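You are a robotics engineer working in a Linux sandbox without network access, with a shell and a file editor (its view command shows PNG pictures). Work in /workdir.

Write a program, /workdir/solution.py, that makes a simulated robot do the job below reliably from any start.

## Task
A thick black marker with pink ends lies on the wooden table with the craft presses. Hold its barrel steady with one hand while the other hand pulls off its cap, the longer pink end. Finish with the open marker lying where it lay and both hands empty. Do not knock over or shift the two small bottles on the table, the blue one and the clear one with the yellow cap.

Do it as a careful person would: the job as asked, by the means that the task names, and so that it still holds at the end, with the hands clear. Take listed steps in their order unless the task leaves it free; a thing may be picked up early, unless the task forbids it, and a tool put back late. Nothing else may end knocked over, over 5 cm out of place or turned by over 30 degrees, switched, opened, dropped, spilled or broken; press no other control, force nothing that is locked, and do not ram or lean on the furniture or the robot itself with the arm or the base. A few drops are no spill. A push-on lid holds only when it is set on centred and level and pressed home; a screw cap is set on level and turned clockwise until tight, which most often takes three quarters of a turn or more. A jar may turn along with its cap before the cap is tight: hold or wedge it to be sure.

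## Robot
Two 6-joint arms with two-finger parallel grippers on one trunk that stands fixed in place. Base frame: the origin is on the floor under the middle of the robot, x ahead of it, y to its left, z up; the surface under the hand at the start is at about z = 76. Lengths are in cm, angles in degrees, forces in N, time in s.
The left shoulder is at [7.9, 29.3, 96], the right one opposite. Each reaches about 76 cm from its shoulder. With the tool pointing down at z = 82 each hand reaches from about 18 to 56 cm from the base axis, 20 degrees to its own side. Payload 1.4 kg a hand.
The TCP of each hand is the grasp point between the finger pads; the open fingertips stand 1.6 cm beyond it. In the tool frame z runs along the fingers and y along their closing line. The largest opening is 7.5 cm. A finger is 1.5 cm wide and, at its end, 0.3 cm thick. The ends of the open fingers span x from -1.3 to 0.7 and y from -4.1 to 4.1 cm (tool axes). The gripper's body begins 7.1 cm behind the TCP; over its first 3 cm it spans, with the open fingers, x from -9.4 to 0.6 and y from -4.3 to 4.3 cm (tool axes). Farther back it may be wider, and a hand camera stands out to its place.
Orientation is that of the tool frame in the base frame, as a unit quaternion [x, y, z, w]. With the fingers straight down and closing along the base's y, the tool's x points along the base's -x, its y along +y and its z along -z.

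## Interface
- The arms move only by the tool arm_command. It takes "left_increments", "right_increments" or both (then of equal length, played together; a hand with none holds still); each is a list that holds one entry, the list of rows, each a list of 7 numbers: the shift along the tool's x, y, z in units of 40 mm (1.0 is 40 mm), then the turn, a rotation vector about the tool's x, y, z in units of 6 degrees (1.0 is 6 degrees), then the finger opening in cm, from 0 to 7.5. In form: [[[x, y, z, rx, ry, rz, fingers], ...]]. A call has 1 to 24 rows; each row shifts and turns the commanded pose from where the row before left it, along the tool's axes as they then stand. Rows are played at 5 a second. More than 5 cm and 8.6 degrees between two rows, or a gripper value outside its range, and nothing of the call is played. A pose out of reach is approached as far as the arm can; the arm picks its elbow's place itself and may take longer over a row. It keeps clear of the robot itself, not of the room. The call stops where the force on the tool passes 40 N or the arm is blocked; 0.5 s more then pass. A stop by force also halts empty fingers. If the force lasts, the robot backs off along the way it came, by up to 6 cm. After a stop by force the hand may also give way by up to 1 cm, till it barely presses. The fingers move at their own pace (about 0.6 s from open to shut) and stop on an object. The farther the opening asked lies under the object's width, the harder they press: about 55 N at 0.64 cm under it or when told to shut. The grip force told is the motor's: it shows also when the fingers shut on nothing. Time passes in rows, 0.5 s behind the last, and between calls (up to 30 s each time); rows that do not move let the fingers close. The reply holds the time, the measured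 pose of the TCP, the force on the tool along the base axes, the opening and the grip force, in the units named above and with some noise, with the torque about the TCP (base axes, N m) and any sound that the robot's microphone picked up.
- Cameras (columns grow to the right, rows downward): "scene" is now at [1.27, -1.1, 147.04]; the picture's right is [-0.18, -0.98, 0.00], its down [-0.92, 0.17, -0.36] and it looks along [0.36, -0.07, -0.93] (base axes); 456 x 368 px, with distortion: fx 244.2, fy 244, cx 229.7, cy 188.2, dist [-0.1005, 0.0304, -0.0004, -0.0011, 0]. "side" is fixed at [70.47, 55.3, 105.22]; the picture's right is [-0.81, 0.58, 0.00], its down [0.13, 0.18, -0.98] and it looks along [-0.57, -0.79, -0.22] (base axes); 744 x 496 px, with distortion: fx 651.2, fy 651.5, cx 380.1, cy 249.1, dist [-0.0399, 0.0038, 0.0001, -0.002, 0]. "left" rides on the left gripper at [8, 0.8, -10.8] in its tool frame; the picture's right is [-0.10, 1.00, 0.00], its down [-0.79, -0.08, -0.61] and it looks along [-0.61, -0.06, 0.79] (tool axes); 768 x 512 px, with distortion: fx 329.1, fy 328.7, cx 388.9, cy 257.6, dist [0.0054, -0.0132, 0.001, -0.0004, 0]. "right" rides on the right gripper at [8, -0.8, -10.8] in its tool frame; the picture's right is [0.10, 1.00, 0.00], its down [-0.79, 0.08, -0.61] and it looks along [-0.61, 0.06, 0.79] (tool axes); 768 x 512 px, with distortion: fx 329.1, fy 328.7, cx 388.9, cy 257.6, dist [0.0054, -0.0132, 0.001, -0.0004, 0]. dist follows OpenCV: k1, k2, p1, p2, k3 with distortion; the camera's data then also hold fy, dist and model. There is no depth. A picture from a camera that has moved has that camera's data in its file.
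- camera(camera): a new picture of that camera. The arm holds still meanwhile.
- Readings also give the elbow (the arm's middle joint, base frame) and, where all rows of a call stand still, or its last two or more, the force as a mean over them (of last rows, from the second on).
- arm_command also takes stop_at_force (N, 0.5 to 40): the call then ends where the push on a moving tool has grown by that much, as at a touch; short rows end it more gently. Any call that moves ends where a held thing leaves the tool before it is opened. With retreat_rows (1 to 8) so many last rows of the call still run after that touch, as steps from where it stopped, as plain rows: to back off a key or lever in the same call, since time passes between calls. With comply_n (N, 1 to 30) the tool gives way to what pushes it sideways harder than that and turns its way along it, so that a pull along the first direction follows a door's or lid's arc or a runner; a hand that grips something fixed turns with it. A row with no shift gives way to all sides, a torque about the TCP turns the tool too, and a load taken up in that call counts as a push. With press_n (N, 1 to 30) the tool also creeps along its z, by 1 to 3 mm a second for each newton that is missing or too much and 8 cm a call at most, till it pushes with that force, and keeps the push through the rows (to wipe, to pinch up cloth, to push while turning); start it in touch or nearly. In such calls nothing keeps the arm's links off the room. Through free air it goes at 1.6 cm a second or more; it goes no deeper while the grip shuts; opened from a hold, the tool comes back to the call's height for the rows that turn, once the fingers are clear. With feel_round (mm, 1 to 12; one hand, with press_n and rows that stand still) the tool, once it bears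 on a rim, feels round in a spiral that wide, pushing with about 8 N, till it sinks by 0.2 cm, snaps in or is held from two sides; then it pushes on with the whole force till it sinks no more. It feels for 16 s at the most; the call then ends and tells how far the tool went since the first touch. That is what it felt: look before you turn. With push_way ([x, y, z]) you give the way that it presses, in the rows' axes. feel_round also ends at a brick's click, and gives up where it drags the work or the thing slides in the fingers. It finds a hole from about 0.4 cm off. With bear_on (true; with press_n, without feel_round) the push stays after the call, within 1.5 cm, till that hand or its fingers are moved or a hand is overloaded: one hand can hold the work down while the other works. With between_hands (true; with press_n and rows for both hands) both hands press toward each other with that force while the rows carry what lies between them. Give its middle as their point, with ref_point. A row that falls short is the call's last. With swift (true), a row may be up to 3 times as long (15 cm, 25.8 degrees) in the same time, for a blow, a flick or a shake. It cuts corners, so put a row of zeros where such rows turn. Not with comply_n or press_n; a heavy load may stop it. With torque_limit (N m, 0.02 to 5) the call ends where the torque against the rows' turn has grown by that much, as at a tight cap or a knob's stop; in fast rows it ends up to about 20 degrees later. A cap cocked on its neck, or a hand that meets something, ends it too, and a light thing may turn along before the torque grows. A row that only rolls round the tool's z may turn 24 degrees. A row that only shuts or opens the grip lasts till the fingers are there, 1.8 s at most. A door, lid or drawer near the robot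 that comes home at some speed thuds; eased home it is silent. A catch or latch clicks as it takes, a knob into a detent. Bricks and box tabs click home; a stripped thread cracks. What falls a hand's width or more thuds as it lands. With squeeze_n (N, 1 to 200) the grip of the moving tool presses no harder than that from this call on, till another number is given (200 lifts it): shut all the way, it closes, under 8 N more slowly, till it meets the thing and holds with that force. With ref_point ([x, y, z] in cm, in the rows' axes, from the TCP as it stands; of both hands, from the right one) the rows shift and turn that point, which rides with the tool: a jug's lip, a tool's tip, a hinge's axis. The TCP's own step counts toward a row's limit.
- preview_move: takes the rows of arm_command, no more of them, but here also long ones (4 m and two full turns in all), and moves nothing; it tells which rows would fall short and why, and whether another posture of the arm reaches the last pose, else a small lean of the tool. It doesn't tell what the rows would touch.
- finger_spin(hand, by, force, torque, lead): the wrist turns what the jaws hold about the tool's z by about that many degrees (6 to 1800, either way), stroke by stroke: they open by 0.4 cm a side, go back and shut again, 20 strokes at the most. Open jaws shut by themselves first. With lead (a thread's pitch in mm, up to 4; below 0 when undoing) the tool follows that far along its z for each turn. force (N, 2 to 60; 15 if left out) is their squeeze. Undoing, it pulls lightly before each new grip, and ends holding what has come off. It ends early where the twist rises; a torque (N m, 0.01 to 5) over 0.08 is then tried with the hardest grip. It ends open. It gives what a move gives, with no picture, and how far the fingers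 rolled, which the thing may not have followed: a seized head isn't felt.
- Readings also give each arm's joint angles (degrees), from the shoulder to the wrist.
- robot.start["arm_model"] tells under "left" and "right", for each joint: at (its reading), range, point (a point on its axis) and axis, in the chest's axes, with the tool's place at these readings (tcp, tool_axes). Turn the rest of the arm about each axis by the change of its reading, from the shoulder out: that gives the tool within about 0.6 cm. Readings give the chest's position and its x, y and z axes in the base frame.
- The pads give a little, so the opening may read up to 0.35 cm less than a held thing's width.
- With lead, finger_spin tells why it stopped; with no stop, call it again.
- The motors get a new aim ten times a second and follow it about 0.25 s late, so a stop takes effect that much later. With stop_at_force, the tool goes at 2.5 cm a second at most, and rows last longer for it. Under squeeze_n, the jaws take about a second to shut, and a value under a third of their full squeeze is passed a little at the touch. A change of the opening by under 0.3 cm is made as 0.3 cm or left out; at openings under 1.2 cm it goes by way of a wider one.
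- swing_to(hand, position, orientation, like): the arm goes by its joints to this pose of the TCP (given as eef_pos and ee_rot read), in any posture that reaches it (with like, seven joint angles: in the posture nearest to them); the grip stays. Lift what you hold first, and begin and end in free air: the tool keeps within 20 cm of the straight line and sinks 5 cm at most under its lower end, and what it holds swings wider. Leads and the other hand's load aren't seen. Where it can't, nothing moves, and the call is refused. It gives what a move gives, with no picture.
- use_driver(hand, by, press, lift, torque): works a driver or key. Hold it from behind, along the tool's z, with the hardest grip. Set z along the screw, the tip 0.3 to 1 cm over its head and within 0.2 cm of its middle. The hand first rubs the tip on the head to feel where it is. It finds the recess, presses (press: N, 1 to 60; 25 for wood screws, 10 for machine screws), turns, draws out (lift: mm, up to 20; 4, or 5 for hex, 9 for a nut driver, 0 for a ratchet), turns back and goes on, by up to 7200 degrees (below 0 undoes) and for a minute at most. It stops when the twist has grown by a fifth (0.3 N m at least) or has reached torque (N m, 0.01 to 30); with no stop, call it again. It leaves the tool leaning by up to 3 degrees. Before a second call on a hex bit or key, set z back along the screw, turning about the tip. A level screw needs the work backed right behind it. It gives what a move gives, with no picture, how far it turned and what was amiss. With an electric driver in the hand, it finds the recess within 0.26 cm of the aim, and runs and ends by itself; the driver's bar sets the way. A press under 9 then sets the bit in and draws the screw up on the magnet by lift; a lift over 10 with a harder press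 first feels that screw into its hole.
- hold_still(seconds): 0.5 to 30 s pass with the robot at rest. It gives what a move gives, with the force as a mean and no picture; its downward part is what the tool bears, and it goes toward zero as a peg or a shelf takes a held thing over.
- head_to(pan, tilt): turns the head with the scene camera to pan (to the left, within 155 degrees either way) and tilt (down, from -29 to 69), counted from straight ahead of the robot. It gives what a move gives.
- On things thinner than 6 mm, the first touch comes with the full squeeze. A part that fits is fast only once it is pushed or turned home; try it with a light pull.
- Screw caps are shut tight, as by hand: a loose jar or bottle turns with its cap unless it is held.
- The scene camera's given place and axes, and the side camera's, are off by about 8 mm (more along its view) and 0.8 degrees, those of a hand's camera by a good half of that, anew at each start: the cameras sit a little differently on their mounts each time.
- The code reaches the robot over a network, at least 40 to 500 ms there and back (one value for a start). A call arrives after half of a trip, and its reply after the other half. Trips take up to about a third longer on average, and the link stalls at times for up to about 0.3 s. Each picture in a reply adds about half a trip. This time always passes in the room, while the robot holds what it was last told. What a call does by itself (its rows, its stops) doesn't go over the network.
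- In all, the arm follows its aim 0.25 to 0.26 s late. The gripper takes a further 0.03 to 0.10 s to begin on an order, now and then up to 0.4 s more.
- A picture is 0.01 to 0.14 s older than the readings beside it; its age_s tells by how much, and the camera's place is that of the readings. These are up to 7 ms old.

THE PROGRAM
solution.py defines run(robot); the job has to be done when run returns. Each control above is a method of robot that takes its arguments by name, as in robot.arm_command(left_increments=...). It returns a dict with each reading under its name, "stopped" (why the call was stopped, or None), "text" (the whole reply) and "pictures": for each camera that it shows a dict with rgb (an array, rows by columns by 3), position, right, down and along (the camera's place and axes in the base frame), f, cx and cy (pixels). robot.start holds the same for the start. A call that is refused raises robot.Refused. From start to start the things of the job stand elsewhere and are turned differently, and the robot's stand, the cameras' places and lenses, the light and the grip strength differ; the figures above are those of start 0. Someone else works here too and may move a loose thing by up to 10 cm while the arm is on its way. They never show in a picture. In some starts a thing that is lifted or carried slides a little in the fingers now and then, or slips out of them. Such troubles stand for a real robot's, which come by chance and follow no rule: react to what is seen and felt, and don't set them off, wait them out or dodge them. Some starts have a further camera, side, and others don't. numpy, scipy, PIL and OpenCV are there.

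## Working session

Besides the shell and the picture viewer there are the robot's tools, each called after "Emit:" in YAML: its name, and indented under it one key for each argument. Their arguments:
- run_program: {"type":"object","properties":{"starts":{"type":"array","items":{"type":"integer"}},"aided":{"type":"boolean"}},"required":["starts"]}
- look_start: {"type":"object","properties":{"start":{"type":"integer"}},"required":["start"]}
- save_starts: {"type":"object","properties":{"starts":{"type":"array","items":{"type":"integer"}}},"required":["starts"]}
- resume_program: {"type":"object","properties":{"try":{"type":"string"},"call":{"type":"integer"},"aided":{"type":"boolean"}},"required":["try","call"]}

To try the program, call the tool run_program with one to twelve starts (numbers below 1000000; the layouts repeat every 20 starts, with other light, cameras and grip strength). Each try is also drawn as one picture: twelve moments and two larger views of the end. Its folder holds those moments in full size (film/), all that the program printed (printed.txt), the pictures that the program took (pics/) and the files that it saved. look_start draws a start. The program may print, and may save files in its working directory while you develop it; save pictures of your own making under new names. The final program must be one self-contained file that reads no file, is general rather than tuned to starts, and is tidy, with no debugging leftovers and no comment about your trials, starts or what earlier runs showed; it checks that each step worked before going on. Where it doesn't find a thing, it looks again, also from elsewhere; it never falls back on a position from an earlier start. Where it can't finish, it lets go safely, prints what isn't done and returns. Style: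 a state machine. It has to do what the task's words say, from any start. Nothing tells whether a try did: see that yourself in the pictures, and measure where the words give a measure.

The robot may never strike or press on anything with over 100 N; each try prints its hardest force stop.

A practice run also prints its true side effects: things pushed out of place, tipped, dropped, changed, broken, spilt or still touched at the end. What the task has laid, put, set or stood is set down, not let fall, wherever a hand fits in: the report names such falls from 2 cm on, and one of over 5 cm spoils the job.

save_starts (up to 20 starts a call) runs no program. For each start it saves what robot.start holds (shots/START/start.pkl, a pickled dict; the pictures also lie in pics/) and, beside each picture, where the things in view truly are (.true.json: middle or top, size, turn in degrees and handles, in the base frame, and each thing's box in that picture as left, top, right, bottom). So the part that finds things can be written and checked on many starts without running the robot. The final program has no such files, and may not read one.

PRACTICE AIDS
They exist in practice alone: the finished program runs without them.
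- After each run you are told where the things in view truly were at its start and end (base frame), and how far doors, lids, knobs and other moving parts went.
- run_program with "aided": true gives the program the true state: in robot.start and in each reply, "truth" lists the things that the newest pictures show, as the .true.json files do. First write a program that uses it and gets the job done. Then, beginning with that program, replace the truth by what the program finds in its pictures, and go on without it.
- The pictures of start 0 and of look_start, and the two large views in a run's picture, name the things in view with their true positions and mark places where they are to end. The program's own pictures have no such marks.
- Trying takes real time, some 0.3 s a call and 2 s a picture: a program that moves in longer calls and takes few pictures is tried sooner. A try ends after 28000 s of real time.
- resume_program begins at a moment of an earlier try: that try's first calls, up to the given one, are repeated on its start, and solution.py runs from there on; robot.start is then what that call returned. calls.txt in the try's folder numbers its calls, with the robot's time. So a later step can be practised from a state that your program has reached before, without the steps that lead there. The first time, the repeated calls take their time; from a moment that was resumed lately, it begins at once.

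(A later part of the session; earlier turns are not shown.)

View /workdir/runs/010_start0/film.png

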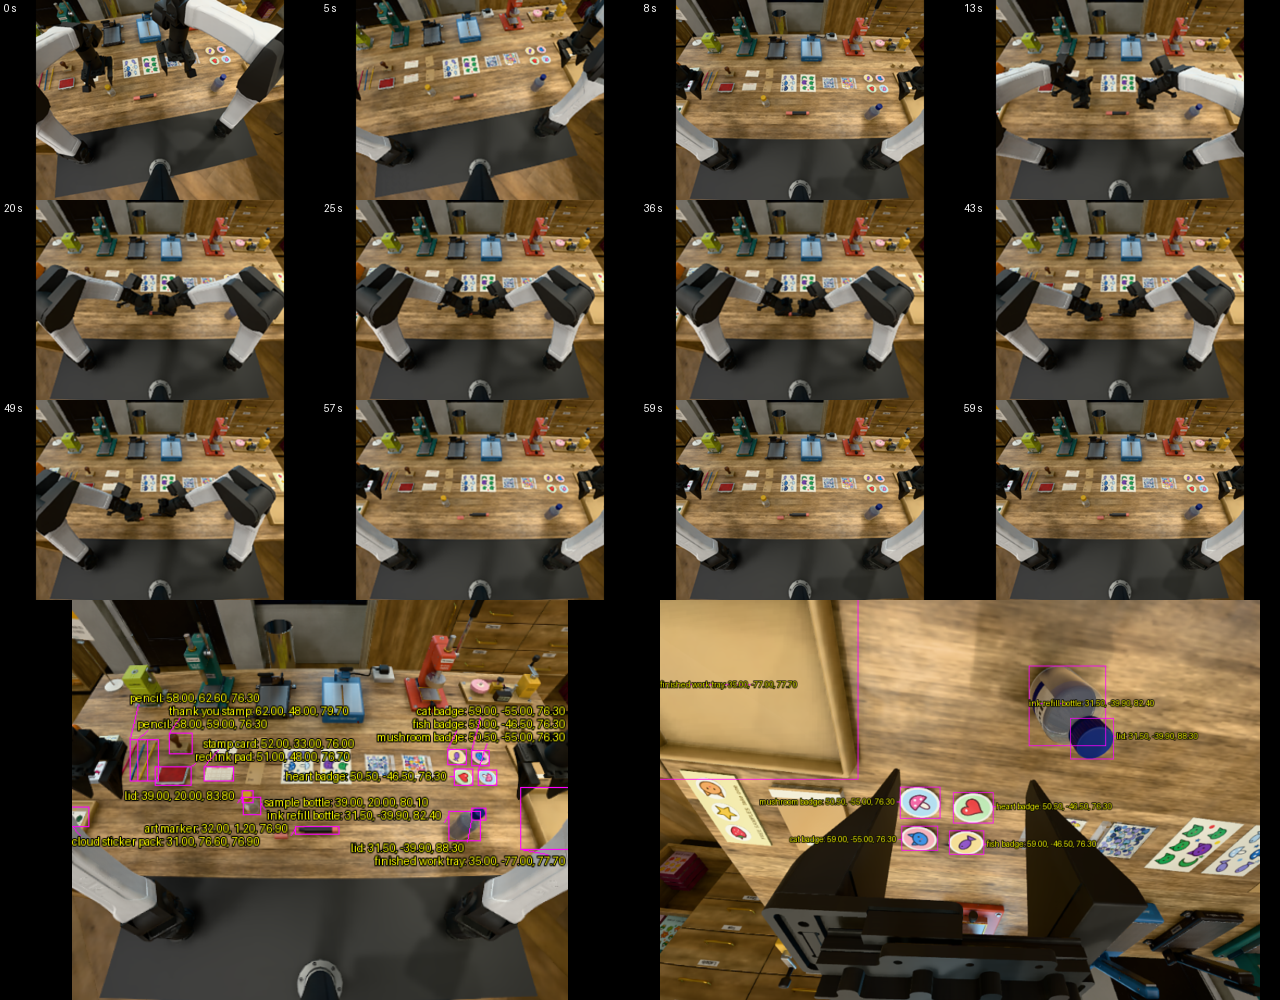

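```bash
cd /workdir; sed -i 's/stopped in row/STOP/; s/: the force on the tool changed by as much as was asked; the commanded pose now lies on the row.s line, as far along as the tool got//' runs/010_start1/dev.txt; grep -v " camera \| head_to" runs/010_start1/dev.txt | cut -c1-200 | sed -n 4,200p
```

```text
  6 t4.8 n1 L[32.04, 50.01, 96.57] F[-4.9, -3.5, -1.8] g7.5 R[31.99, -50.0, 96.54] F[-5.4, 4.5, -3.1] g7.5  art [33.0, 1.1, 77.0]/180/90
  marker [33.3   1.18 76.95] yaw -0.1 True {'blue': array([ 36.2, -21.2]), 'yellow': array([39.2, 20.2])} off home 0.00 0.0
DECIDE
   State.CARRY (Grasp(hand='right', along=5.0, side=-1, tilt=0.0), array([29.  ,  3.65, 76.95])) [-3.  5.  0.]
CARRY
  9 t10.9 n19 R[33.16, -3.34, 97.1] F[-6.2, -6.9, -3.7] g7.5  art [33.0, 1.1, 77.0]/180/90 cap[33.0, 6.2, 77.0]/180/90
  sight right (array([33.75, -0.68, 76.95]), 'yaw 3.6 pitch 0.0', 'd 1.91 3.7')
  11 t12.7 n5 R[33.99, -2.84, 86.95] F[0.7, 0.2, 2.8] g4.2  art [33.0, 1.1, 77.0]/180/90 cap[33.0, 6.2, 77.0]/180/90
  sight right (array([33.76,  0.19, 76.95]), 'yaw 2.9 pitch 0.0', 'd 0.87 0.7')
  13 t14.7 n6 R[33.72, -1.2, 81.35] F[-1.3, -3.0, 0.9] g4.2  art [33.0, 1.1, 77.0]/180/90 cap[33.0, 6.2, 77.0]/180/90
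  14 t15.7 n2 R[34.12, -0.5, 80.0] F[-2.9, -4.1, 2.2] g4.2  art [33.0, 1.1, 77.0]/180/90 cap[33.0, 6.2, 77.0]/180/90
  15 t18.4 n18 R[33.98, -0.62, 78.15] F[0.7, -0.7, -1.3] g4.2 STOP 11 (right hand) art [33.0, 1.1, 77.0]/180/90 cap[33.0, 6.2, 77.0]/180/90
  16 t19.4 n9 R[33.97, -0.59, 78.15] F[-0.2, -0.1, 0.2] g4.2 STOP 2 (right hand) art [33.0, 1.1, 77.0]/180/90 cap[33.0, 6.2, 77.0]/180/90
  17 t20.8 n3 R[34.02, -0.57, 78.16] F[0.7, -1.0, 1.0] g1.85  art [33.0, 1.1, 77.0]/180/90 cap[33.1, 6.2, 77.0]/180/90
  18 t23.4 n10 R[29.87, 1.86, 78.65] F[3.2, 3.8, -1.8] g1.85  art [28.8, 3.5, 77.4]/180/90 cap[28.8, 8.6, 77.4]/180/90
  19 t24.1 n1 R[29.64, 1.8, 78.71] F[3.0, 3.6, -1.9] g1.85  art [28.6, 3.5, 77.5]/-180/90 cap[28.5, 8.6, 77.5]/-180/90
  20 t25.6 n8 R[29.75, 1.94, 78.54] F[0.7, 0.6, -0.7] g1.85 STOP 5 (right hand) art [28.6, 3.7, 77.4]/-180/89 cap[28.6, 8.8, 77.4]/-180/89
  21 t26.8 n3 R[29.74, 2.06, 78.55] F[1.7, 0.5, 0.5] g2.55  art [28.8, 3.6, 77.0]/-180/90 cap[28.9, 8.8, 77.0]/-180/90
  22 t28.2 n3 R[29.73, 2.05, 78.54] F[1.5, 0.0, 0.5] g4.17  art [28.8, 3.6, 77.0]/-180/90 cap[28.9, 8.8, 77.0]/-180/90
SURVEY
  23 t31.4 n13 L[32.08, 50.05, 96.62] F[0.1, 0.5, -0.7] g7.5 R[29.72, 1.85, 95.98] F[0.0, -1.9, -3.9] g4.17  art [28.8, 3.6, 77.0]/-180/90 cap[28.9, 8.8, 77.0]/-180/90
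  24 t35.5 n18 L[32.09, 50.05, 96.62] F[-0.8, -0.4, 0.2] g7.5 R[31.69, -49.8, 96.42] F[-4.7, 3.7, -3.3] g7.45  art [28.8, 3.6, 77.0]/-180/90
  marker [29.15  3.76 76.95] yaw 0.6 True {'blue': array([ 36.2, -21.2]), 'yellow': array([39.2, 20.2])} off home 4.89 0.6
DECIDE
   State.REACH (Grasp(hand='right', along=5.0, side=-1, tilt=0.0), array([29.  ,  3.65, 76.95])) [-3.05  4.97  0.  ]
REACH
  27 t41.5 n20 L[29.09, 17.61, 91.35] F[0.6, -0.8, 2.3] g7.5 R[29.94, -7.89, 91.6] F[0.8, -0.5, 1.2] g7.45  art [28.8, 3.6, 77.0]/-180/90 cap[28.9, 8.8, 77.0]/-180/90
  sight right (array([29.38,  2.5 , 75.55]), 'yaw 1.4 pitch -3.6', 'd 1.28 0.9')
  sight left (array([28.94,  2.87, 77.27]), 'yaw -0.2 pitch -0.3', 'd 0.91 0.7')
  30 t44.8 n11 L[28.93, 9.46, 84.66] F[0.5, 0.4, 2.4] g4.2 R[29.25, -1.26, 83.23] F[-0.5, 0.9, 2.0] g4.17  art [28.8, 3.6, 77.0]/-180/90 cap[28.9, 8.8, 77.0]/-180/90
  sight right (array([29.88,  2.85, 76.19]), 'yaw 1.2 pitch -3.9', 'd 0.62 0.2')
  sight left (array([28.6 ,  3.31, 77.61]), 'yaw -0.6 pitch -0.4', 'd 0.56 0.4')
  33 t47.4 n8 L[28.65, 9.07, 81.28] F[1.2, 0.8, 2.5] g4.2 R[30.08, -0.37, 80.1] F[2.1, -1.6, 2.2] g4.17  art [28.8, 3.6, 77.0]/-180/90 cap[28.9, 8.8, 77.0]/-180/90
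  sight right (array([29.72,  3.16, 76.16]), 'yaw 1.4 pitch -3.7', 'd 0.35 0.2')
  sight left (array([28.56,  3.45, 77.64]), 'yaw -0.6 pitch -0.6', 'd 0.14 0.0')
  36 t49.1 n4 L[28.56, 9.17, 79.39] F[0.8, -0.3, 2.3] g4.2 R[29.79, -0.28, 78.24] F[2.9, 0.3, 1.5] g4.17  art [28.8, 3.6, 77.0]/-180/90 cap[28.9, 8.8, 77.0]/-180/90
  37 t49.9 n1 L[28.68, 9.26, 79.39] F[0.1, -0.3, 1.6] g4.2 R[29.74, -0.32, 78.12] F[-1.1, -1.2, 0.8] g4.17  art [28.8, 3.6, 77.0]/-180/90 cap[28.9, 8.8, 77.0]/-180/90
GRIP
  38 t52.3 n12 R[29.82, -0.25, 77.01] F[0.9, -1.2, 0.8] g4.17 STOP 9 (right hand) art [28.8, 3.6, 77.0]/-180/90 cap[28.9, 8.8, 77.0]/-180/90
  39 t53.7 n3 R[29.82, -0.26, 77.0] F[-0.2, -0.2, -1.1] g1.82  art [28.9, 3.6, 77.0]/-180/90 cap[28.9, 8.8, 77.0]/-180/90
  40 t55.7 n12 L[28.54, 9.32, 78.42] F[-0.3, -0.7, -2.4] g4.2 r[29.85, -0.27, 77.01] F[0.3, 0.5, -0.7] g1.82 STOP 7 (left hand) art [28.9, 3.7, 77.0]/-180/90 cap[28.9, 8.8, 77.0]/-180/90
  41 t57.1 n3 L[28.59, 9.27, 78.42] F[1.4, -0.8, 0.4] g1.93 r[29.8, -0.27, 77.01] F[0.1, 0.3, 0.1] g1.82  art [28.8, 3.7, 77.0]/-180/90 cap[28.8, 8.8, 77.0]/180/90
PULL
  42 t59.7 n10 L[28.58, 9.69, 78.29] F[1.8, -6.5, -0.1] g1.93 R[29.66, -0.5, 76.84] F[0.3, 0.5, 16.2] g1.82  art [28.8, 3.7, 77.0]/180/90 cap[28.9, 8.8, 77.0]/180/90
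  43 t60.6 n2 L[28.54, 9.72, 78.28] F[0.3, -4.9, 1.4] g1.93 R[29.69, -0.48, 76.83] F[1.1, 1.2, 13.4] g1.82  art [28.8, 3.8, 77.0]/180/90 cap[28.8, 8.9, 77.0]/180/90
  44 t62.2 n4 L[28.52, 9.77, 78.27] F[0.3, -6.5, 2.1] g1.93 R[29.65, -0.42, 76.79] F[0.5, 2.5, 12.4] g1.82  art [28.8, 3.8, 77.0]/180/90 cap[28.8, 8.9, 77.0]/180/89
  45 t63.6 n4 L[28.5, 9.81, 78.27] F[-0.7, -6.1, 0.2] g1.93 R[29.61, -0.35, 76.82] F[-0.1, -0.5, 14.4] g1.82  art [28.8, 3.9, 77.0]/-180/90 cap[28.8, 9.0, 77.0]/180/89
  46 t65.0 n4 L[28.46, 9.89, 78.26] F[-1.8, -7.3, 0.5] g1.93 R[29.68, -0.36, 76.81] F[-0.7, 1.1, 13.9] g1.82  art [28.8, 3.9, 77.0]/-180/90 cap[28.8, 9.0, 77.0]/180/90
  47 t66.8 n6 L[28.46, 9.93, 78.28] F[-2.3, -6.3, 0.6] g1.93 R[29.72, -0.34, 76.81] F[-0.6, 2.6, 13.6] g1.82  art [28.7, 4.0, 77.0]/-180/90 cap[28.7, 9.1, 77.0]/-180/89
  48 t68.5 n6 L[28.72, 11.84, 78.25] F[0.9, 3.3, 10.1] g1.74 R[29.68, -0.54, 76.79] F[-1.0, 0.2, 13.9] g1.79  heard: pop art [28.8, 3.8, 77.0]/180/90 cap[29.1, 11.4, 77.1]/-177/90
SET_DOWN
  49 t70.4 n6 L[28.35, 13.22, 78.6] F[3.9, -2.4, -3.8] g1.74 r[29.7, -0.55, 76.8] F[-0.9, -0.3, 14.1] g1.79  art [28.8, 3.7, 77.0]/180/90 cap[28.4, 12.5, 77.4]/177/95
  50 t73.0 n10 L[25.79, 14.18, 78.85] F[2.1, -0.6, -2.0] g1.74 R[29.79, -0.29, 77.03] F[2.2, 2.0, -0.4] g1.79  art [28.7, 3.7, 77.0]/-180/90 cap[25.9, 13.5, 77.6]/175/96
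  51 t73.8 n1 L[25.66, 14.16, 79.0] F[2.0, 0.6, -0.4] g1.74 R[29.62, -0.35, 77.2] F[2.4, 1.9, -1.1] g1.79  art [28.6, 3.6, 77.1]/180/91 cap[25.9, 13.5, 77.8]/175/96
  52 t75.9 n7 l[25.7, 14.16, 79.0] F[0.9, -0.4, 0.0] g1.74 R[29.89, -0.12, 76.98] F[0.3, 1.2, -2.0] g1.79 STOP 7 (right hand) art [28.9, 3.8, 77.0]/-180/90 cap[25.9, 13.5, 77.8]/175/96
  53 t77.6 n8 L[25.74, 14.13, 78.41] F[1.7, -0.4, -0.2] g1.74 r[29.89, -0.13, 76.97] F[0.7, -0.2, -0.6] g1.79 STOP 6 (left hand) art [28.9, 3.8, 77.0]/-180/90 cap[26.0, 13.5, 77.2]/175/96
  54 t79.0 n3 L[25.69, 14.13, 78.41] F[0.9, 0.6, -1.7] g2.63 R[29.63, -0.12, 77.01] F[0.1, -0.3, 0.0] g2.6  art [29.0, 3.8, 76.9]/180/90 cap[25.6, 13.4, 77.0]/178/90
  55 t80.3 n3 L[25.67, 14.16, 78.41] F[0.1, -0.1, -1.4] g4.23 R[29.05, -0.19, 77.07] F[-0.9, -2.0, 2.7] g4.17  art [29.0, 3.8, 76.9]/180/90 cap[25.4, 13.4, 77.0]/178/88
SURVEY
  56 t83.7 n14 L[25.68, 14.2, 96.26] F[-2.4, 0.4, -3.7] g4.23 R[29.1, -0.22, 95.8] F[2.0, -1.1, -3.1] g4.2  art [29.0, 3.8, 76.9]/180/90 cap[25.4, 13.4, 77.0]/178/88
  57 t87.7 n17 L[32.12, 49.73, 97.15] F[-5.9, -4.6, -3.5] g7.5 R[31.69, -49.82, 97.31] F[-5.4, 4.2, -3.1] g7.5  art [29.0, 3.8, 76.9]/180/90
  marker [29.3   3.89 76.95] yaw 0.0 False {'blue': array([ 36.2, -21.2]), 'yellow': array([39.2, 20.2])} off home 4.83 0.1
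DECIDE
   State.CARRY (Grasp(hand='right', along=5.0, side=-1, tilt=0.0), array([33.3 ,  1.18, 76.95])) [-3.05  4.97  0.  ]
CARRY
  60 t93.8 n20 R[29.66, -0.47, 96.51] F[-4.9, -8.0, -4.1] g7.5  art [29.0, 3.8, 76.9]/180/90 cap[25.4, 13.4, 77.0]/178/88
  sight right (array([30.03,  2.1 , 76.95]), 'yaw 3.0 pitch 0.0', 'd 1.93 3.0')
  62 t95.5 n4 R[30.41, -0.17, 86.86] F[-3.4, -4.4, 0.3] g4.2  art [29.0, 3.8, 76.9]/180/90 cap[25.4, 13.4, 77.0]/178/88
  sight right (array([30.01,  2.83, 76.95]), 'yaw 3.0 pitch 0.0', 'd 0.73 0.0')
  64 t97.5 n6 R[30.04, 1.53, 81.46] F[-3.2, -7.1, 1.5] g4.2  art [29.0, 3.8, 76.9]/180/90 cap[25.4, 13.4, 77.0]/178/88
  65 t98.5 n2 R[30.27, 2.14, 79.98] F[0.6, 0.5, 3.0] g4.2  art [29.0, 3.8, 76.9]/180/90 cap[25.4, 13.4, 77.0]/178/88
  66 t100.2 n18 R[30.12, 1.89, 78.97] F[0.6, 0.5, 0.4] g4.2 STOP 6 (right hand) art [29.0, 3.8, 76.9]/180/90 cap[25.4, 13.4, 77.0]/178/88
  67 t102.5 n13 R[30.41, 2.24, 78.39] F[0.5, -0.3, 0.5] g4.2 STOP 8 (right hand) art [29.0, 3.8, 76.9]/180/90 cap[25.4, 13.4, 77.0]/178/88
  68 t103.7 n10 R[30.43, 2.28, 78.38] F[-0.3, -0.7, 0.6] g4.2 STOP 3 (right hand) art [29.0, 3.8, 76.9]/180/90 cap[25.4, 13.4, 77.0]/178/88
  69 t105.1 n3 R[30.42, 2.28, 78.38] F[1.4, 1.4, -0.6] g1.74  art [29.3, 3.8, 76.9]/-180/90 cap[25.4, 13.4, 77.0]/178/88
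  70 t107.5 n9 R[34.07, -0.66, 78.77] F[0.3, 0.7, -1.8] g1.74  art [33.0, 0.9, 77.3]/180/91 cap[25.4, 13.4, 77.0]/178/88
  71 t108.2 n1 R[34.47, -0.39, 79.18] F[-3.5, -2.4, -1.1] g1.74  art [33.4, 1.2, 77.7]/180/90 cap[25.4, 13.4, 77.0]/178/88
  72 t109.5 n9 R[34.46, -0.36, 79.2] F[0.0, -0.6, -0.4] g1.74 STOP 3 (right hand) art [33.4, 1.2, 77.8]/180/90 cap[25.4, 13.4, 77.0]/178/88
  73 t110.9 n9 R[34.5, -0.36, 79.21] F[-3.6, -3.3, 0.2] g1.74 STOP 4 (right hand) art [33.4, 1.2, 77.8]/180/90 cap[25.4, 13.4, 77.0]/178/88
  74 t112.3 n3 R[34.49, -0.36, 79.21] F[-1.1, -0.5, 0.9] g2.63  art [33.1, 1.1, 76.9]/178/90 cap[25.4, 13.4, 77.0]/178/88
  75 t113.7 n3 R[34.5, -0.36, 79.2] F[1.0, 1.6, 0.9] g4.23  art [33.0, 1.1, 76.9]/178/90 cap[25.4, 13.4, 77.0]/178/88
SURVEY
  76 t116.6 n12 L[32.2, 49.79, 97.21] F[-0.6, -0.9, 0.2] g7.5 R[34.48, -0.57, 95.95] F[-2.5, -3.6, -4.2] g4.23  art [33.0, 1.1, 76.9]/178/90 cap[25.4, 13.4, 77.0]/178/88
  77 t120.6 n17 L[32.13, 49.88, 96.84] F[-1.4, -1.3, 0.5] g7.5 R[31.84, -49.79, 96.77] F[-3.8, 3.4, -1.5] g7.5  art [33.0, 1.1, 76.9]/178/90
  marker [33.32  1.19 76.95] yaw -2.0 False {'blue': array([ 36.2, -21.2]), 'yellow': array([39.2, 20.2])} off home 0.03 1.9
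DECIDE
   State.END (Grasp(hand='right', along=5.0, side=-1, tilt=0.0), array([33.3 ,  1.18, 76.95])) [-3.05  4.97  0.  ]
mount {'left': array([ 0.87,  0.46, -0.12]), 'right': array([-0.65, -0.26,  0.25])} TRAIL cali surv deci carr surv deci reac grip pull set_ surv deci carr surv deci
```

```bash
cd /workdir; wc -l prog.py dev/hook.py; cat prog.py | sed -n 1,420p
```

```text
  792 prog.py
   40 dev/hook.py
  832 total
"""Pull the cap off a marker that lies on the table, one hand on its barrel and one on its cap.

The hands grip the lying marker in a V, with their cameras outward. One holds the barrel down on
the table while the other tugs at the cap. Where the bottles leave no room for that, one hand takes
the marker to a free spot first and brings it back afterwards.

Lengths are in cm, angles in degrees and forces in N, all in the robot's base frame.
"""
from collections import namedtuple
from enum import Enum, auto
from itertools import permutations, product

import cv2
import numpy as np
from scipy import ndimage
from scipy.optimize import least_squares
from scipy.spatial.transform import Rotation

Pose = namedtuple('Pose', 'point axes')               # the TCP, and the tool's axes as columns
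Marker = namedtuple('Marker', 'tail axis')            # the short pink end, and the way to the cap
Grasp = namedtuple('Grasp', 'hand along side tilt')   # side: +1 puts the camera on the cap's side
Bottle = namedtuple('Bottle', 'radius shoulder top')  # heights over the table

HANDS = ('left', 'right')
UP = np.array([0.0, 0.0, 1.0])
TABLE = 76.0

# The marker, measured from its tail.
TAIL_END, CAP_START, CAP_MIDDLE, LENGTH = 1.46, 9.31, 11.0, 12.7
NIB_CLEAR = 3.8                                       # drawn this far, the cap is past the nib
BARREL_RADIUS, CAP_RADIUS = 0.91, 0.98
AXIS_HEIGHT = 0.95

BOTTLES = {'yellow': Bottle(2.0, 6.8, 8.6), 'blue': Bottle(2.8, 11.0, 13.1)}
LID_RADIUS, LID_HEIGHT = 1.4, 1.6

# The hand as boxes in its tool frame: x from, x to, half width, z from, z to.
HAND_BOXES = ((-3.0, 0.7, 3.0, -1.0, 1.6), (-6.0, 0.7, 4.2, -3.7, -1.0),
              (-9.4, 0.7, 4.75, -7.1, -3.7), (-9.4, 0.6, 4.3, -10.1, -7.1),
              (-8.0, -0.5, 3.7, -18.0, -10.1), (-0.5, 8.0, 1.5, -15.0, -12.0),
              (7.4, 10.4, 2.25, -13.4, -10.4))
HAND_POINTS = np.array([point for x0, x1, half, z0, z1 in HAND_BOXES for point in product(
    np.linspace(x0, x1, 6), np.linspace(-half, half, 6), np.linspace(z0, z1, 5))])
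JOINTS = [0, 1, 3, 4, 5, 6]                           # the readings that are real joints
STIFFNESS = np.array([80, 80, 80, 10, 10, 10])        # N m per radian

WIDE, READY, SHUT = 7.5, 4.2, 0.0                     # finger openings
HELD = (1.35, 2.4)                                    # openings read with the marker in the grip
TRAVEL = 19.0                                         # fingertip height that clears the bottles
V_TILT = 40.0
MARGIN = 1.1                                          # least room between a hand and a bottle
PRESS, BASE_PULL, FRICTION = 16.0, 9.0, 10.0          # on the barrel; between tugs; borne by the table
# Rounds of ever harder tugs, each with how far the cap hand may spring out when the cap gives.
TUG_ROUNDS = ((range(15, 30, 2), 6.0), (range(27, 46, 3), 11.0))
CAP_SPOTS = tuple(product((-3, 3, -5, 5, 7, 9), (5.0, 7.0)))   # aside (from the robot) and onward
HOME_SHIFT, HOME_TURN = 1.5, 10.0                     # within these the marker lies where it lay
MAX_SETBACKS, MAX_CARRIES = 6, 6


class Setback(Exception):
    """A step did not work: let go, look again and go on from what is seen."""


# ---------------------------------------------------------------- geometry

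def unit(vector):
    return np.asarray(vector, float) / np.linalg.norm(vector)


def heading(degrees):
    return np.array([np.cos(np.radians(degrees)), np.sin(np.radians(degrees)), 0.0])


def turn_between(a, b):
    """The turn about the vertical that takes direction a to b."""
    return np.degrees(np.arctan2(np.cross(a, b)[2], a[:2] @ b[:2]))


def spot(marker, along=LENGTH / 2):
    return marker.tail + along * marker.axis


def apart(a, b):
    """How far the middles of two marker places are apart, and by what angle."""
    return np.linalg.norm((spot(a) - spot(b))[:2]), abs(turn_between(a.axis, b.axis))


def shifted(pose, shift):
    return Pose(pose.point + shift, pose.axes)


def between(a, b, count):
    """The poses that lead from a to b in so many even steps, without a itself."""
    turn = Rotation.from_matrix(a.axes.T @ b.axes).as_rotvec()
    return [Pose(a.point + share * (b.point - a.point),
                 a.axes @ Rotation.from_rotvec(share * turn).as_matrix())
            for share in np.arange(1, count + 1) / count]


def steps_needed(a, b, step, turn):
    angle = np.degrees(Rotation.from_matrix(a.axes.T @ b.axes).magnitude())
    return int(np.ceil(max(np.linalg.norm(b.point - a.point) / step, angle / turn, 1)))


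def grasp_pose(grasp, marker, height=0.0, out=0.0):
    """The pose with the fingertips that high over the table and that far out on the camera's side."""
    up = unit(UP - marker.axis * marker.axis[2])
    outward = grasp.side * marker.axis
    cos, sin = np.cos(np.radians(grasp.tilt)), np.sin(np.radians(grasp.tilt))
    x, z = cos * outward - sin * up, -cos * up - sin * outward
    rise = height + 1.6 * cos + 0.65 * sin - AXIS_HEIGHT
    return Pose(spot(marker, grasp.along) + out * outward + rise * up, np.c_[x, np.cross(z, x), z])


def v_grasps(marker):
    """The grasps on the barrel and on the cap; each hand takes the end on its own side."""
    holder, puller = HANDS[::-1] if marker.axis[1] > 0 else HANDS
    return Grasp(holder, 2.5, -1, V_TILT), Grasp(puller, 11.75, 1, V_TILT)


def room(points, bottles):
    """The least distance from these points to a bottle."""
    least = 100.0
    for name, place in bottles.items():
        bottle = BOTTLES[name]
        across = np.linalg.norm(points[:, :2] - place, axis=1)
        for radius, top in ((bottle.radius, bottle.shoulder), (LID_RADIUS, bottle.top)):
            over = np.maximum(points[:, 2] - TABLE - top, 0)
            least = min(least, np.hypot(np.maximum(across - radius, 0), over).min())
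    return least


def hand_points(poses):
    return np.vstack([pose.point + HAND_POINTS @ pose.axes.T for pose in poses])


def swept_points(a, b):
    """Points on the marker's axis as it goes from place a to place b."""
    turn = np.radians(turn_between(a.axis, b.axis))
    return np.array([spot(a) + share * (spot(b) - spot(a))
                     + Rotation.from_rotvec(share * turn * UP).apply(along * a.axis)
                     for share in np.linspace(0, 1, 9)
                     for along in np.linspace(-LENGTH / 2, LENGTH / 2, 9)])


# ---------------------------------------------------------------- pictures

CELL = 0.2
PLAN_X, PLAN_Y = np.arange(16, 56, CELL), np.arange(-56, 56, CELL)   # the table in front of the robot
PLAN_GRID = np.stack(np.meshgrid(PLAN_X, PLAN_Y, indexing='ij'), axis=-1)


class View:
    """A picture with its camera, and maps of its colours set against the table's wood."""

    def __init__(self, picture):
        self.rgb = picture['rgb'].astype(np.float32)
        self.position = np.array(picture['position'], float)
        self.axes = Rotation.from_matrix(
            np.array([picture['right'], picture['down'], picture['along']], float).T).as_matrix()
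        self.focal = picture['f']
        self.lens = np.array([[self.focal, 0, picture['cx']],
                              [0, picture.get('fy', self.focal), picture['cy']], [0, 0, 1.0]])
        self.distortion = np.array(picture.get('dist', np.zeros(5)), float)
        wood = self.wood_colour()
        red, green, blue = np.moveaxis(self.rgb, -1, 0)
        off_wood = np.cross(wood, np.ones(3))         # square to both wood and grey
        self.pink = cv2.GaussianBlur(self.rgb @ np.float32(off_wood / -off_wood[1] / wood[1]),
                                     (0, 0), 0.6)
        self.yellow = np.minimum(red / wood[0], green / wood[1]) - blue / wood[2]
        self.blue = (blue - np.maximum(red, green)) / wood[1]
        self.grey = np.clip(1 - (red - blue) / (wood[0] - wood[2]), 0, 1)

    def wood_colour(self):
        table = self.plan(self.rgb, 0.0).reshape(-1, 3)
        red, green, blue = table.T
        woody = table[(red > 1.05 * green) & (red < 1.7 * green) & (green > 1.15 * blue) & (green > 30)]
        if len(woody) < 100:
            raise Setback('a picture shows no table')
        return np.median(woody[woody[:, 1] > 0.6 * np.percentile(woody[:, 1], 90)], axis=0)

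    def pixels(self, points):
        """Where points are in the picture; far outside it for those that are not before the lens."""
        local = (np.asarray(points, float) - self.position) @ self.axes
        flat = local[..., :2] / np.maximum(local[..., 2:], 1e-3)
        x, y, square = flat[..., 0], flat[..., 1], (flat ** 2).sum(-1)
        k1, k2, p1, p2, k3 = self.distortion
        radial = 1 + square * (k1 + square * (k2 + square * k3))
        bent = np.stack([x * radial + 2 * p1 * x * y + p2 * (square + 2 * x * x),
                         y * radial + 2 * p2 * x * y + p1 * (square + 2 * y * y)], axis=-1)
        return np.where(square[..., None] < 3, bent * np.diag(self.lens)[:2] + self.lens[:2, 2], -1e3)

    def plan(self, image, height):
        """The image as seen from straight above, on the level plane that high over the table."""
        points = np.dstack([PLAN_GRID, np.full(PLAN_GRID.shape[:2], TABLE + height)])
        return cv2.remap(np.float32(image), np.float32(self.pixels(points)), None, cv2.INTER_LINEAR)

    def pink_outlines(self):
        """The outlines of the whole pink patches, undistorted and at a focal length of one."""
        count, labels, boxes, _ = cv2.connectedComponentsWithStats(np.uint8(self.pink > 0.13))
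        outlines = []
        for label in range(1, count):
            x, y, width, height, area = boxes[label]
            if area < 25 or min(x, y, labels.shape[1] - x - width, labels.shape[0] - y - height) < 4:
                continue
            window = np.s_[y - 4:y + height + 4, x - 4:x + width + 4]
            patch, pink = labels[window] == label, self.pink[window]
            core = ndimage.binary_erosion(patch, iterations=2)
            level = np.median(pink[core]) if core.sum() > 4 else pink[patch].max()
            fine = cv2.resize(pink * ndimage.binary_dilation(patch, iterations=2), None, fx=4, fy=4)
            contours = cv2.findContours(np.uint8(fine > level / 2), cv2.RETR_EXTERNAL,
                                        cv2.CHAIN_APPROX_NONE)[0]
            contour = max(contours, key=len)[:, 0]
            contour = contour[np.linspace(0, len(contour), 60, endpoint=False).astype(int)]
            pixels = (contour + 0.5) / 4 - 0.5 + [x - 4, y - 4]
            outlines.append(cv2.undistortPoints(pixels[:, None], self.lens, self.distortion)[:, 0])
        return outlines


def plan_values(plan, points):
    cells = (points[..., :2] - PLAN_GRID[0, 0]) / CELL
    return ndimage.map_coordinates(plan, np.moveaxis(cells, -1, 0), order=1)


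def find_bottle(view, name):
    """Where that bottle stands: a lid of its colour, and under the blue one a body unlike wood."""
    bottle = BOTTLES[name]
    colour = np.clip(getattr(view, name), 0, None)
    lid = ndimage.gaussian_filter(view.plan(colour, bottle.top - LID_HEIGHT / 2), 0.8 / CELL)
    if name == 'blue':
        body = np.mean([view.plan(view.grey, height) for height in (1, 3, 5, 7)], axis=0)
        body = ndimage.gaussian_filter(body, 1.0 / CELL)
        beside = round((bottle.radius + 2) / CELL)
        lid = lid * (body - (np.roll(body, beside, axis=1) + np.roll(body, -beside, axis=1)) / 2 > 0.4)
    best = np.unravel_index(lid.argmax(), lid.shape)
    return PLAN_GRID[best] if lid[best] > {'yellow': 0.38, 'blue': 0.2}[name] else None


def find_marker(view):
    """The marker and whether its cap is on: a short pink patch with a narrow grey bar leading off."""
    pink, grey = view.plan(view.pink, AXIS_HEIGHT), view.plan(view.grey, AXIS_HEIGHT)
    labels, count = ndimage.label(pink > 0.15)
    patches = [((labels == label).sum() * CELL ** 2,
                np.append(PLAN_GRID[labels == label].mean(axis=0), TABLE + AXIS_HEIGHT))
               for label in range(1, count + 1)]
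    axes = np.array([heading(degrees) for degrees in range(360)])
    bars = np.linspace(2.0, 7.8, 15)[:, None, None] * axes
    sides = np.cross(UP, axes)
    best, marker = 0.42, None
    for area, middle in patches:
        if 1.2 < area < 5.5 and abs(middle[1]) < 35:
            inner, outer = (sum(plan_values(grey, middle + bars + sign * aside * sides).mean(axis=0)
                                for sign in (-1, 1)) / 2 for aside in (0.45, 1.7))
            contrast = ndimage.gaussian_filter1d(inner - outer, 3, mode='wrap')
            if contrast.max() > best:
                best, axis = contrast.max(), axes[contrast.argmax()]
                marker = Marker(middle - TAIL_END / 2 * axis, axis)
    if marker is None:
        return None
    for area, middle in patches:
        if area > 4 and np.linalg.norm(middle - spot(marker, CAP_MIDDLE)) < 1.6:
            tail_middle = spot(marker, TAIL_END / 2)
            axis = unit(middle - tail_middle)
            return Marker(tail_middle - TAIL_END / 2 * axis, axis), True
    return marker, False


def outside_cylinder(points, marker, start, end, radius):
    """How far picture points lie outside a stretch of the marker, all in the camera's axes."""
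    first = unit(np.cross(marker.axis, [0.9, 0.3, 0.2]))
    angles = np.linspace(0, 2 * np.pi, 32, endpoint=False)[:, None]
    ring = radius * (np.cos(angles) * first + np.sin(angles) * np.cross(marker.axis, first))
    rims = np.vstack([spot(marker, start) + ring, spot(marker, end) + ring])
    flat = rims[:, :2] / rims[:, 2:]
    hull = flat[cv2.convexHull(np.float32(flat), returnPoints=False)[:, 0]]
    edges = np.roll(hull, -1, axis=0) - hull
    normals = np.c_[edges[:, 1], -edges[:, 0]] / (np.linalg.norm(edges, axis=1)[:, None] + 1e-12)
    return (points @ normals.T - (hull * normals).sum(axis=1)).max(axis=1)


def fit_marker(view, guess):
    """The capped marker near the guess, fitted in space to the outlines of both its pink ends."""
    side = unit(np.cross(UP, guess.axis))

    def varied(change):
        return Marker(guess.tail + change[:3], unit(guess.axis + change[3] * side + change[4] * UP))

    def seen(marker):
        return Marker((marker.tail - view.position) @ view.axes, marker.axis @ view.axes)

    def misfit(change, tail_outline, cap_outline):
        marker = seen(varied(change))
        camera_along = -marker.tail @ marker.axis
        errors = []
        for outline, stretch, behind_barrel in (
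                (tail_outline, (0, TAIL_END, BARREL_RADIUS), camera_along > TAIL_END),
                (cap_outline, (CAP_START, LENGTH, CAP_RADIUS), camera_along < CAP_START)):
            error = outside_cylinder(outline, marker, *stretch)
            if behind_barrel:
                hidden = -outside_cylinder(outline, marker, TAIL_END, CAP_START, BARREL_RADIUS)
                error = np.maximum(error, hidden)
            errors.append(error)
        return np.concatenate(errors) * view.focal - 0.22          # blur widens a patch a little

    ends = np.array([spot(seen(guess), along) for along in (TAIL_END / 2, CAP_MIDDLE)])
    ends = ends[:, :2] / ends[:, 2:]

    def unlikeness(pair):
        tail_off, cap_off = (outline.mean(axis=0) - end for outline, end in zip(pair, ends))
        return 2 * np.linalg.norm(tail_off - cap_off) + np.linalg.norm(tail_off)

    for pair in sorted(permutations(view.pink_outlines(), 2), key=unlikeness)[:3]:
        fit = least_squares(misfit, np.zeros(5), args=pair, loss='soft_l1', f_scale=0.5,
                            x_scale=[1, 1, 1, 0.1, 0.1], max_nfev=40)
        if fit.fun.std() < 0.7:
            return varied(fit.x)
    return None


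def fingertip(view, near):
    """The pixel of the dark fingertip that points up the picture near this one."""
    u, v = np.round(near).astype(int)
    red = cv2.GaussianBlur(view.rgb[v - 40:v + 60, u - 45:u + 46, 0], (0, 0), 0.8)
    level = 0.6 * np.percentile(red, 8) + 0.4 * np.percentile(red[:60], 60)
    labels = cv2.connectedComponents(np.uint8(cv2.resize(red, None, fx=4, fy=4) < level))[1]
    bottom = labels[-1][labels[-1] > 0]
    if not len(bottom):
        return None
    finger = labels == np.bincount(bottom).argmax()
    top = finger.any(axis=1).argmax()
    if top == 0 or top + 64 >= len(finger) or finger[top + 32].sum() > 68:
        return None
    return np.array([(np.flatnonzero(finger[top + 12]).mean() + 0.5) / 4 + u - 45.5, top / 4 + v - 40.5])


def mount_error(view, pose, gap):
    """How far a hand's camera sits from its given place, in tool axes, judged by the fingertips."""
    tips = pose.point + np.array([[0.6, sign * (gap / 2 + 0.19), 1.6] for sign in (-1, 1)]) @ pose.axes.T
    found = [fingertip(view, pixel) for pixel in view.pixels(tips)]
    if any(pixel is None for pixel in found):
        return None
    fit = least_squares(lambda error: (view.pixels(tips - pose.axes @ error) - found).ravel(), np.zeros(3))
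    return fit.x if np.linalg.norm(fit.x) < 1.8 and np.abs(fit.fun).max() < 1.5 else None


# ---------------------------------------------------------------- arms

class Chain:
    """The joints of one arm."""

    def __init__(self, start, hand):
        model = start['arm_model'][hand]
        chest, axes = np.array(start['chest position']), np.array(start['chest axes'])
        self.rest = np.array(model['at'])[JOINTS]
        self.limits = np.array(model['range'])[JOINTS]
        self.points = chest + np.array(model['point'])[JOINTS] @ axes
        self.axes = [unit(axis) for axis in np.array(model['axis'])[JOINTS] @ axes]
        self.tool = Pose(chest + np.array(model['tcp']) @ axes,
                         Rotation.from_matrix((np.array(model['tool_axes']) @ axes).T).as_matrix())

    def forward(self, angles):
        """The tool's pose at these joint angles, and the joints' points and axes."""
        turn, shift, points, axes = np.eye(3), np.zeros(3), [], []
        for point, axis, angle in zip(self.points, self.axes, np.radians(angles - self.rest)):
            points.append(turn @ point + shift)
            axes.append(turn @ axis)
            own = Rotation.from_rotvec(angle * axis).as_matrix()
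            shift = shift + turn @ (point - own @ point)
            turn = turn @ own
        return Pose(turn @ self.tool.point + shift, turn @ self.tool.axes), np.array(points), np.array(axes)

    def aim_for(self, angles, force):
        """The pose to command so that the soft joints, held at these angles, exert this force."""
        pose, points, axes = self.forward(angles)
        torques = np.cross(axes, (pose.point - points) / 100) @ force
        return self.forward(angles + np.degrees(torques / STIFFNESS))[0]

    def reaches(self, goal):
        def miss(angles):
            pose = self.forward(angles)[0]
            return np.r_[pose.point - goal.point, 20 * Rotation.from_matrix(pose.axes @ goal.axes.T).as_rotvec()]

        low, high = self.limits[:, 0] + 3, self.limits[:, 1] - 3
        fit = least_squares(miss, np.clip(self.rest, low + 1, high - 1), bounds=(low, high), max_nfev=30)
        return np.abs(fit.fun).max() < 0.2


class Arms:
    """Moves the hands, reads them and takes their pictures."""

    def __init__(self, robot):
        self.robot = robot
        self.reading = robot.start
        self.chains = {hand: Chain(robot.start, hand) for hand in HANDS}
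        self.opening = {hand: WIDE for hand in HANDS}
        self.aims = {}                                # commanded poses of hands that exert a force
        self.mount_errors = {hand: [] for hand in HANDS}

    def pose(self, hand):
        return Pose(np.array(self.reading[hand + '_eef_pos'], float),
                    Rotation.from_quat(self.reading[hand + '_ee_rot']).as_matrix())

    def angles(self, hand):
        return np.array(self.reading[hand + '_joint angles'])[JOINTS]

    def gap(self, hand):
        return self.reading[hand + '_finger_gap']

    def holds(self, hand):
        return self.opening[hand] == SHUT and HELD[0] < self.gap(hand) < HELD[1]

    def view(self, hand):
        """A new picture of the hand's camera, its place corrected by what the fingertips showed."""
        view = View(self.robot.camera(camera=hand)['pictures'][hand])
        pose, errors = self.pose(hand), self.mount_errors[hand]
        error = mount_error(view, pose, self.gap(hand))
        if error is not None:
            errors.append(error)
        if errors:
            view.position += pose.axes @ np.median(errors, axis=0)
```

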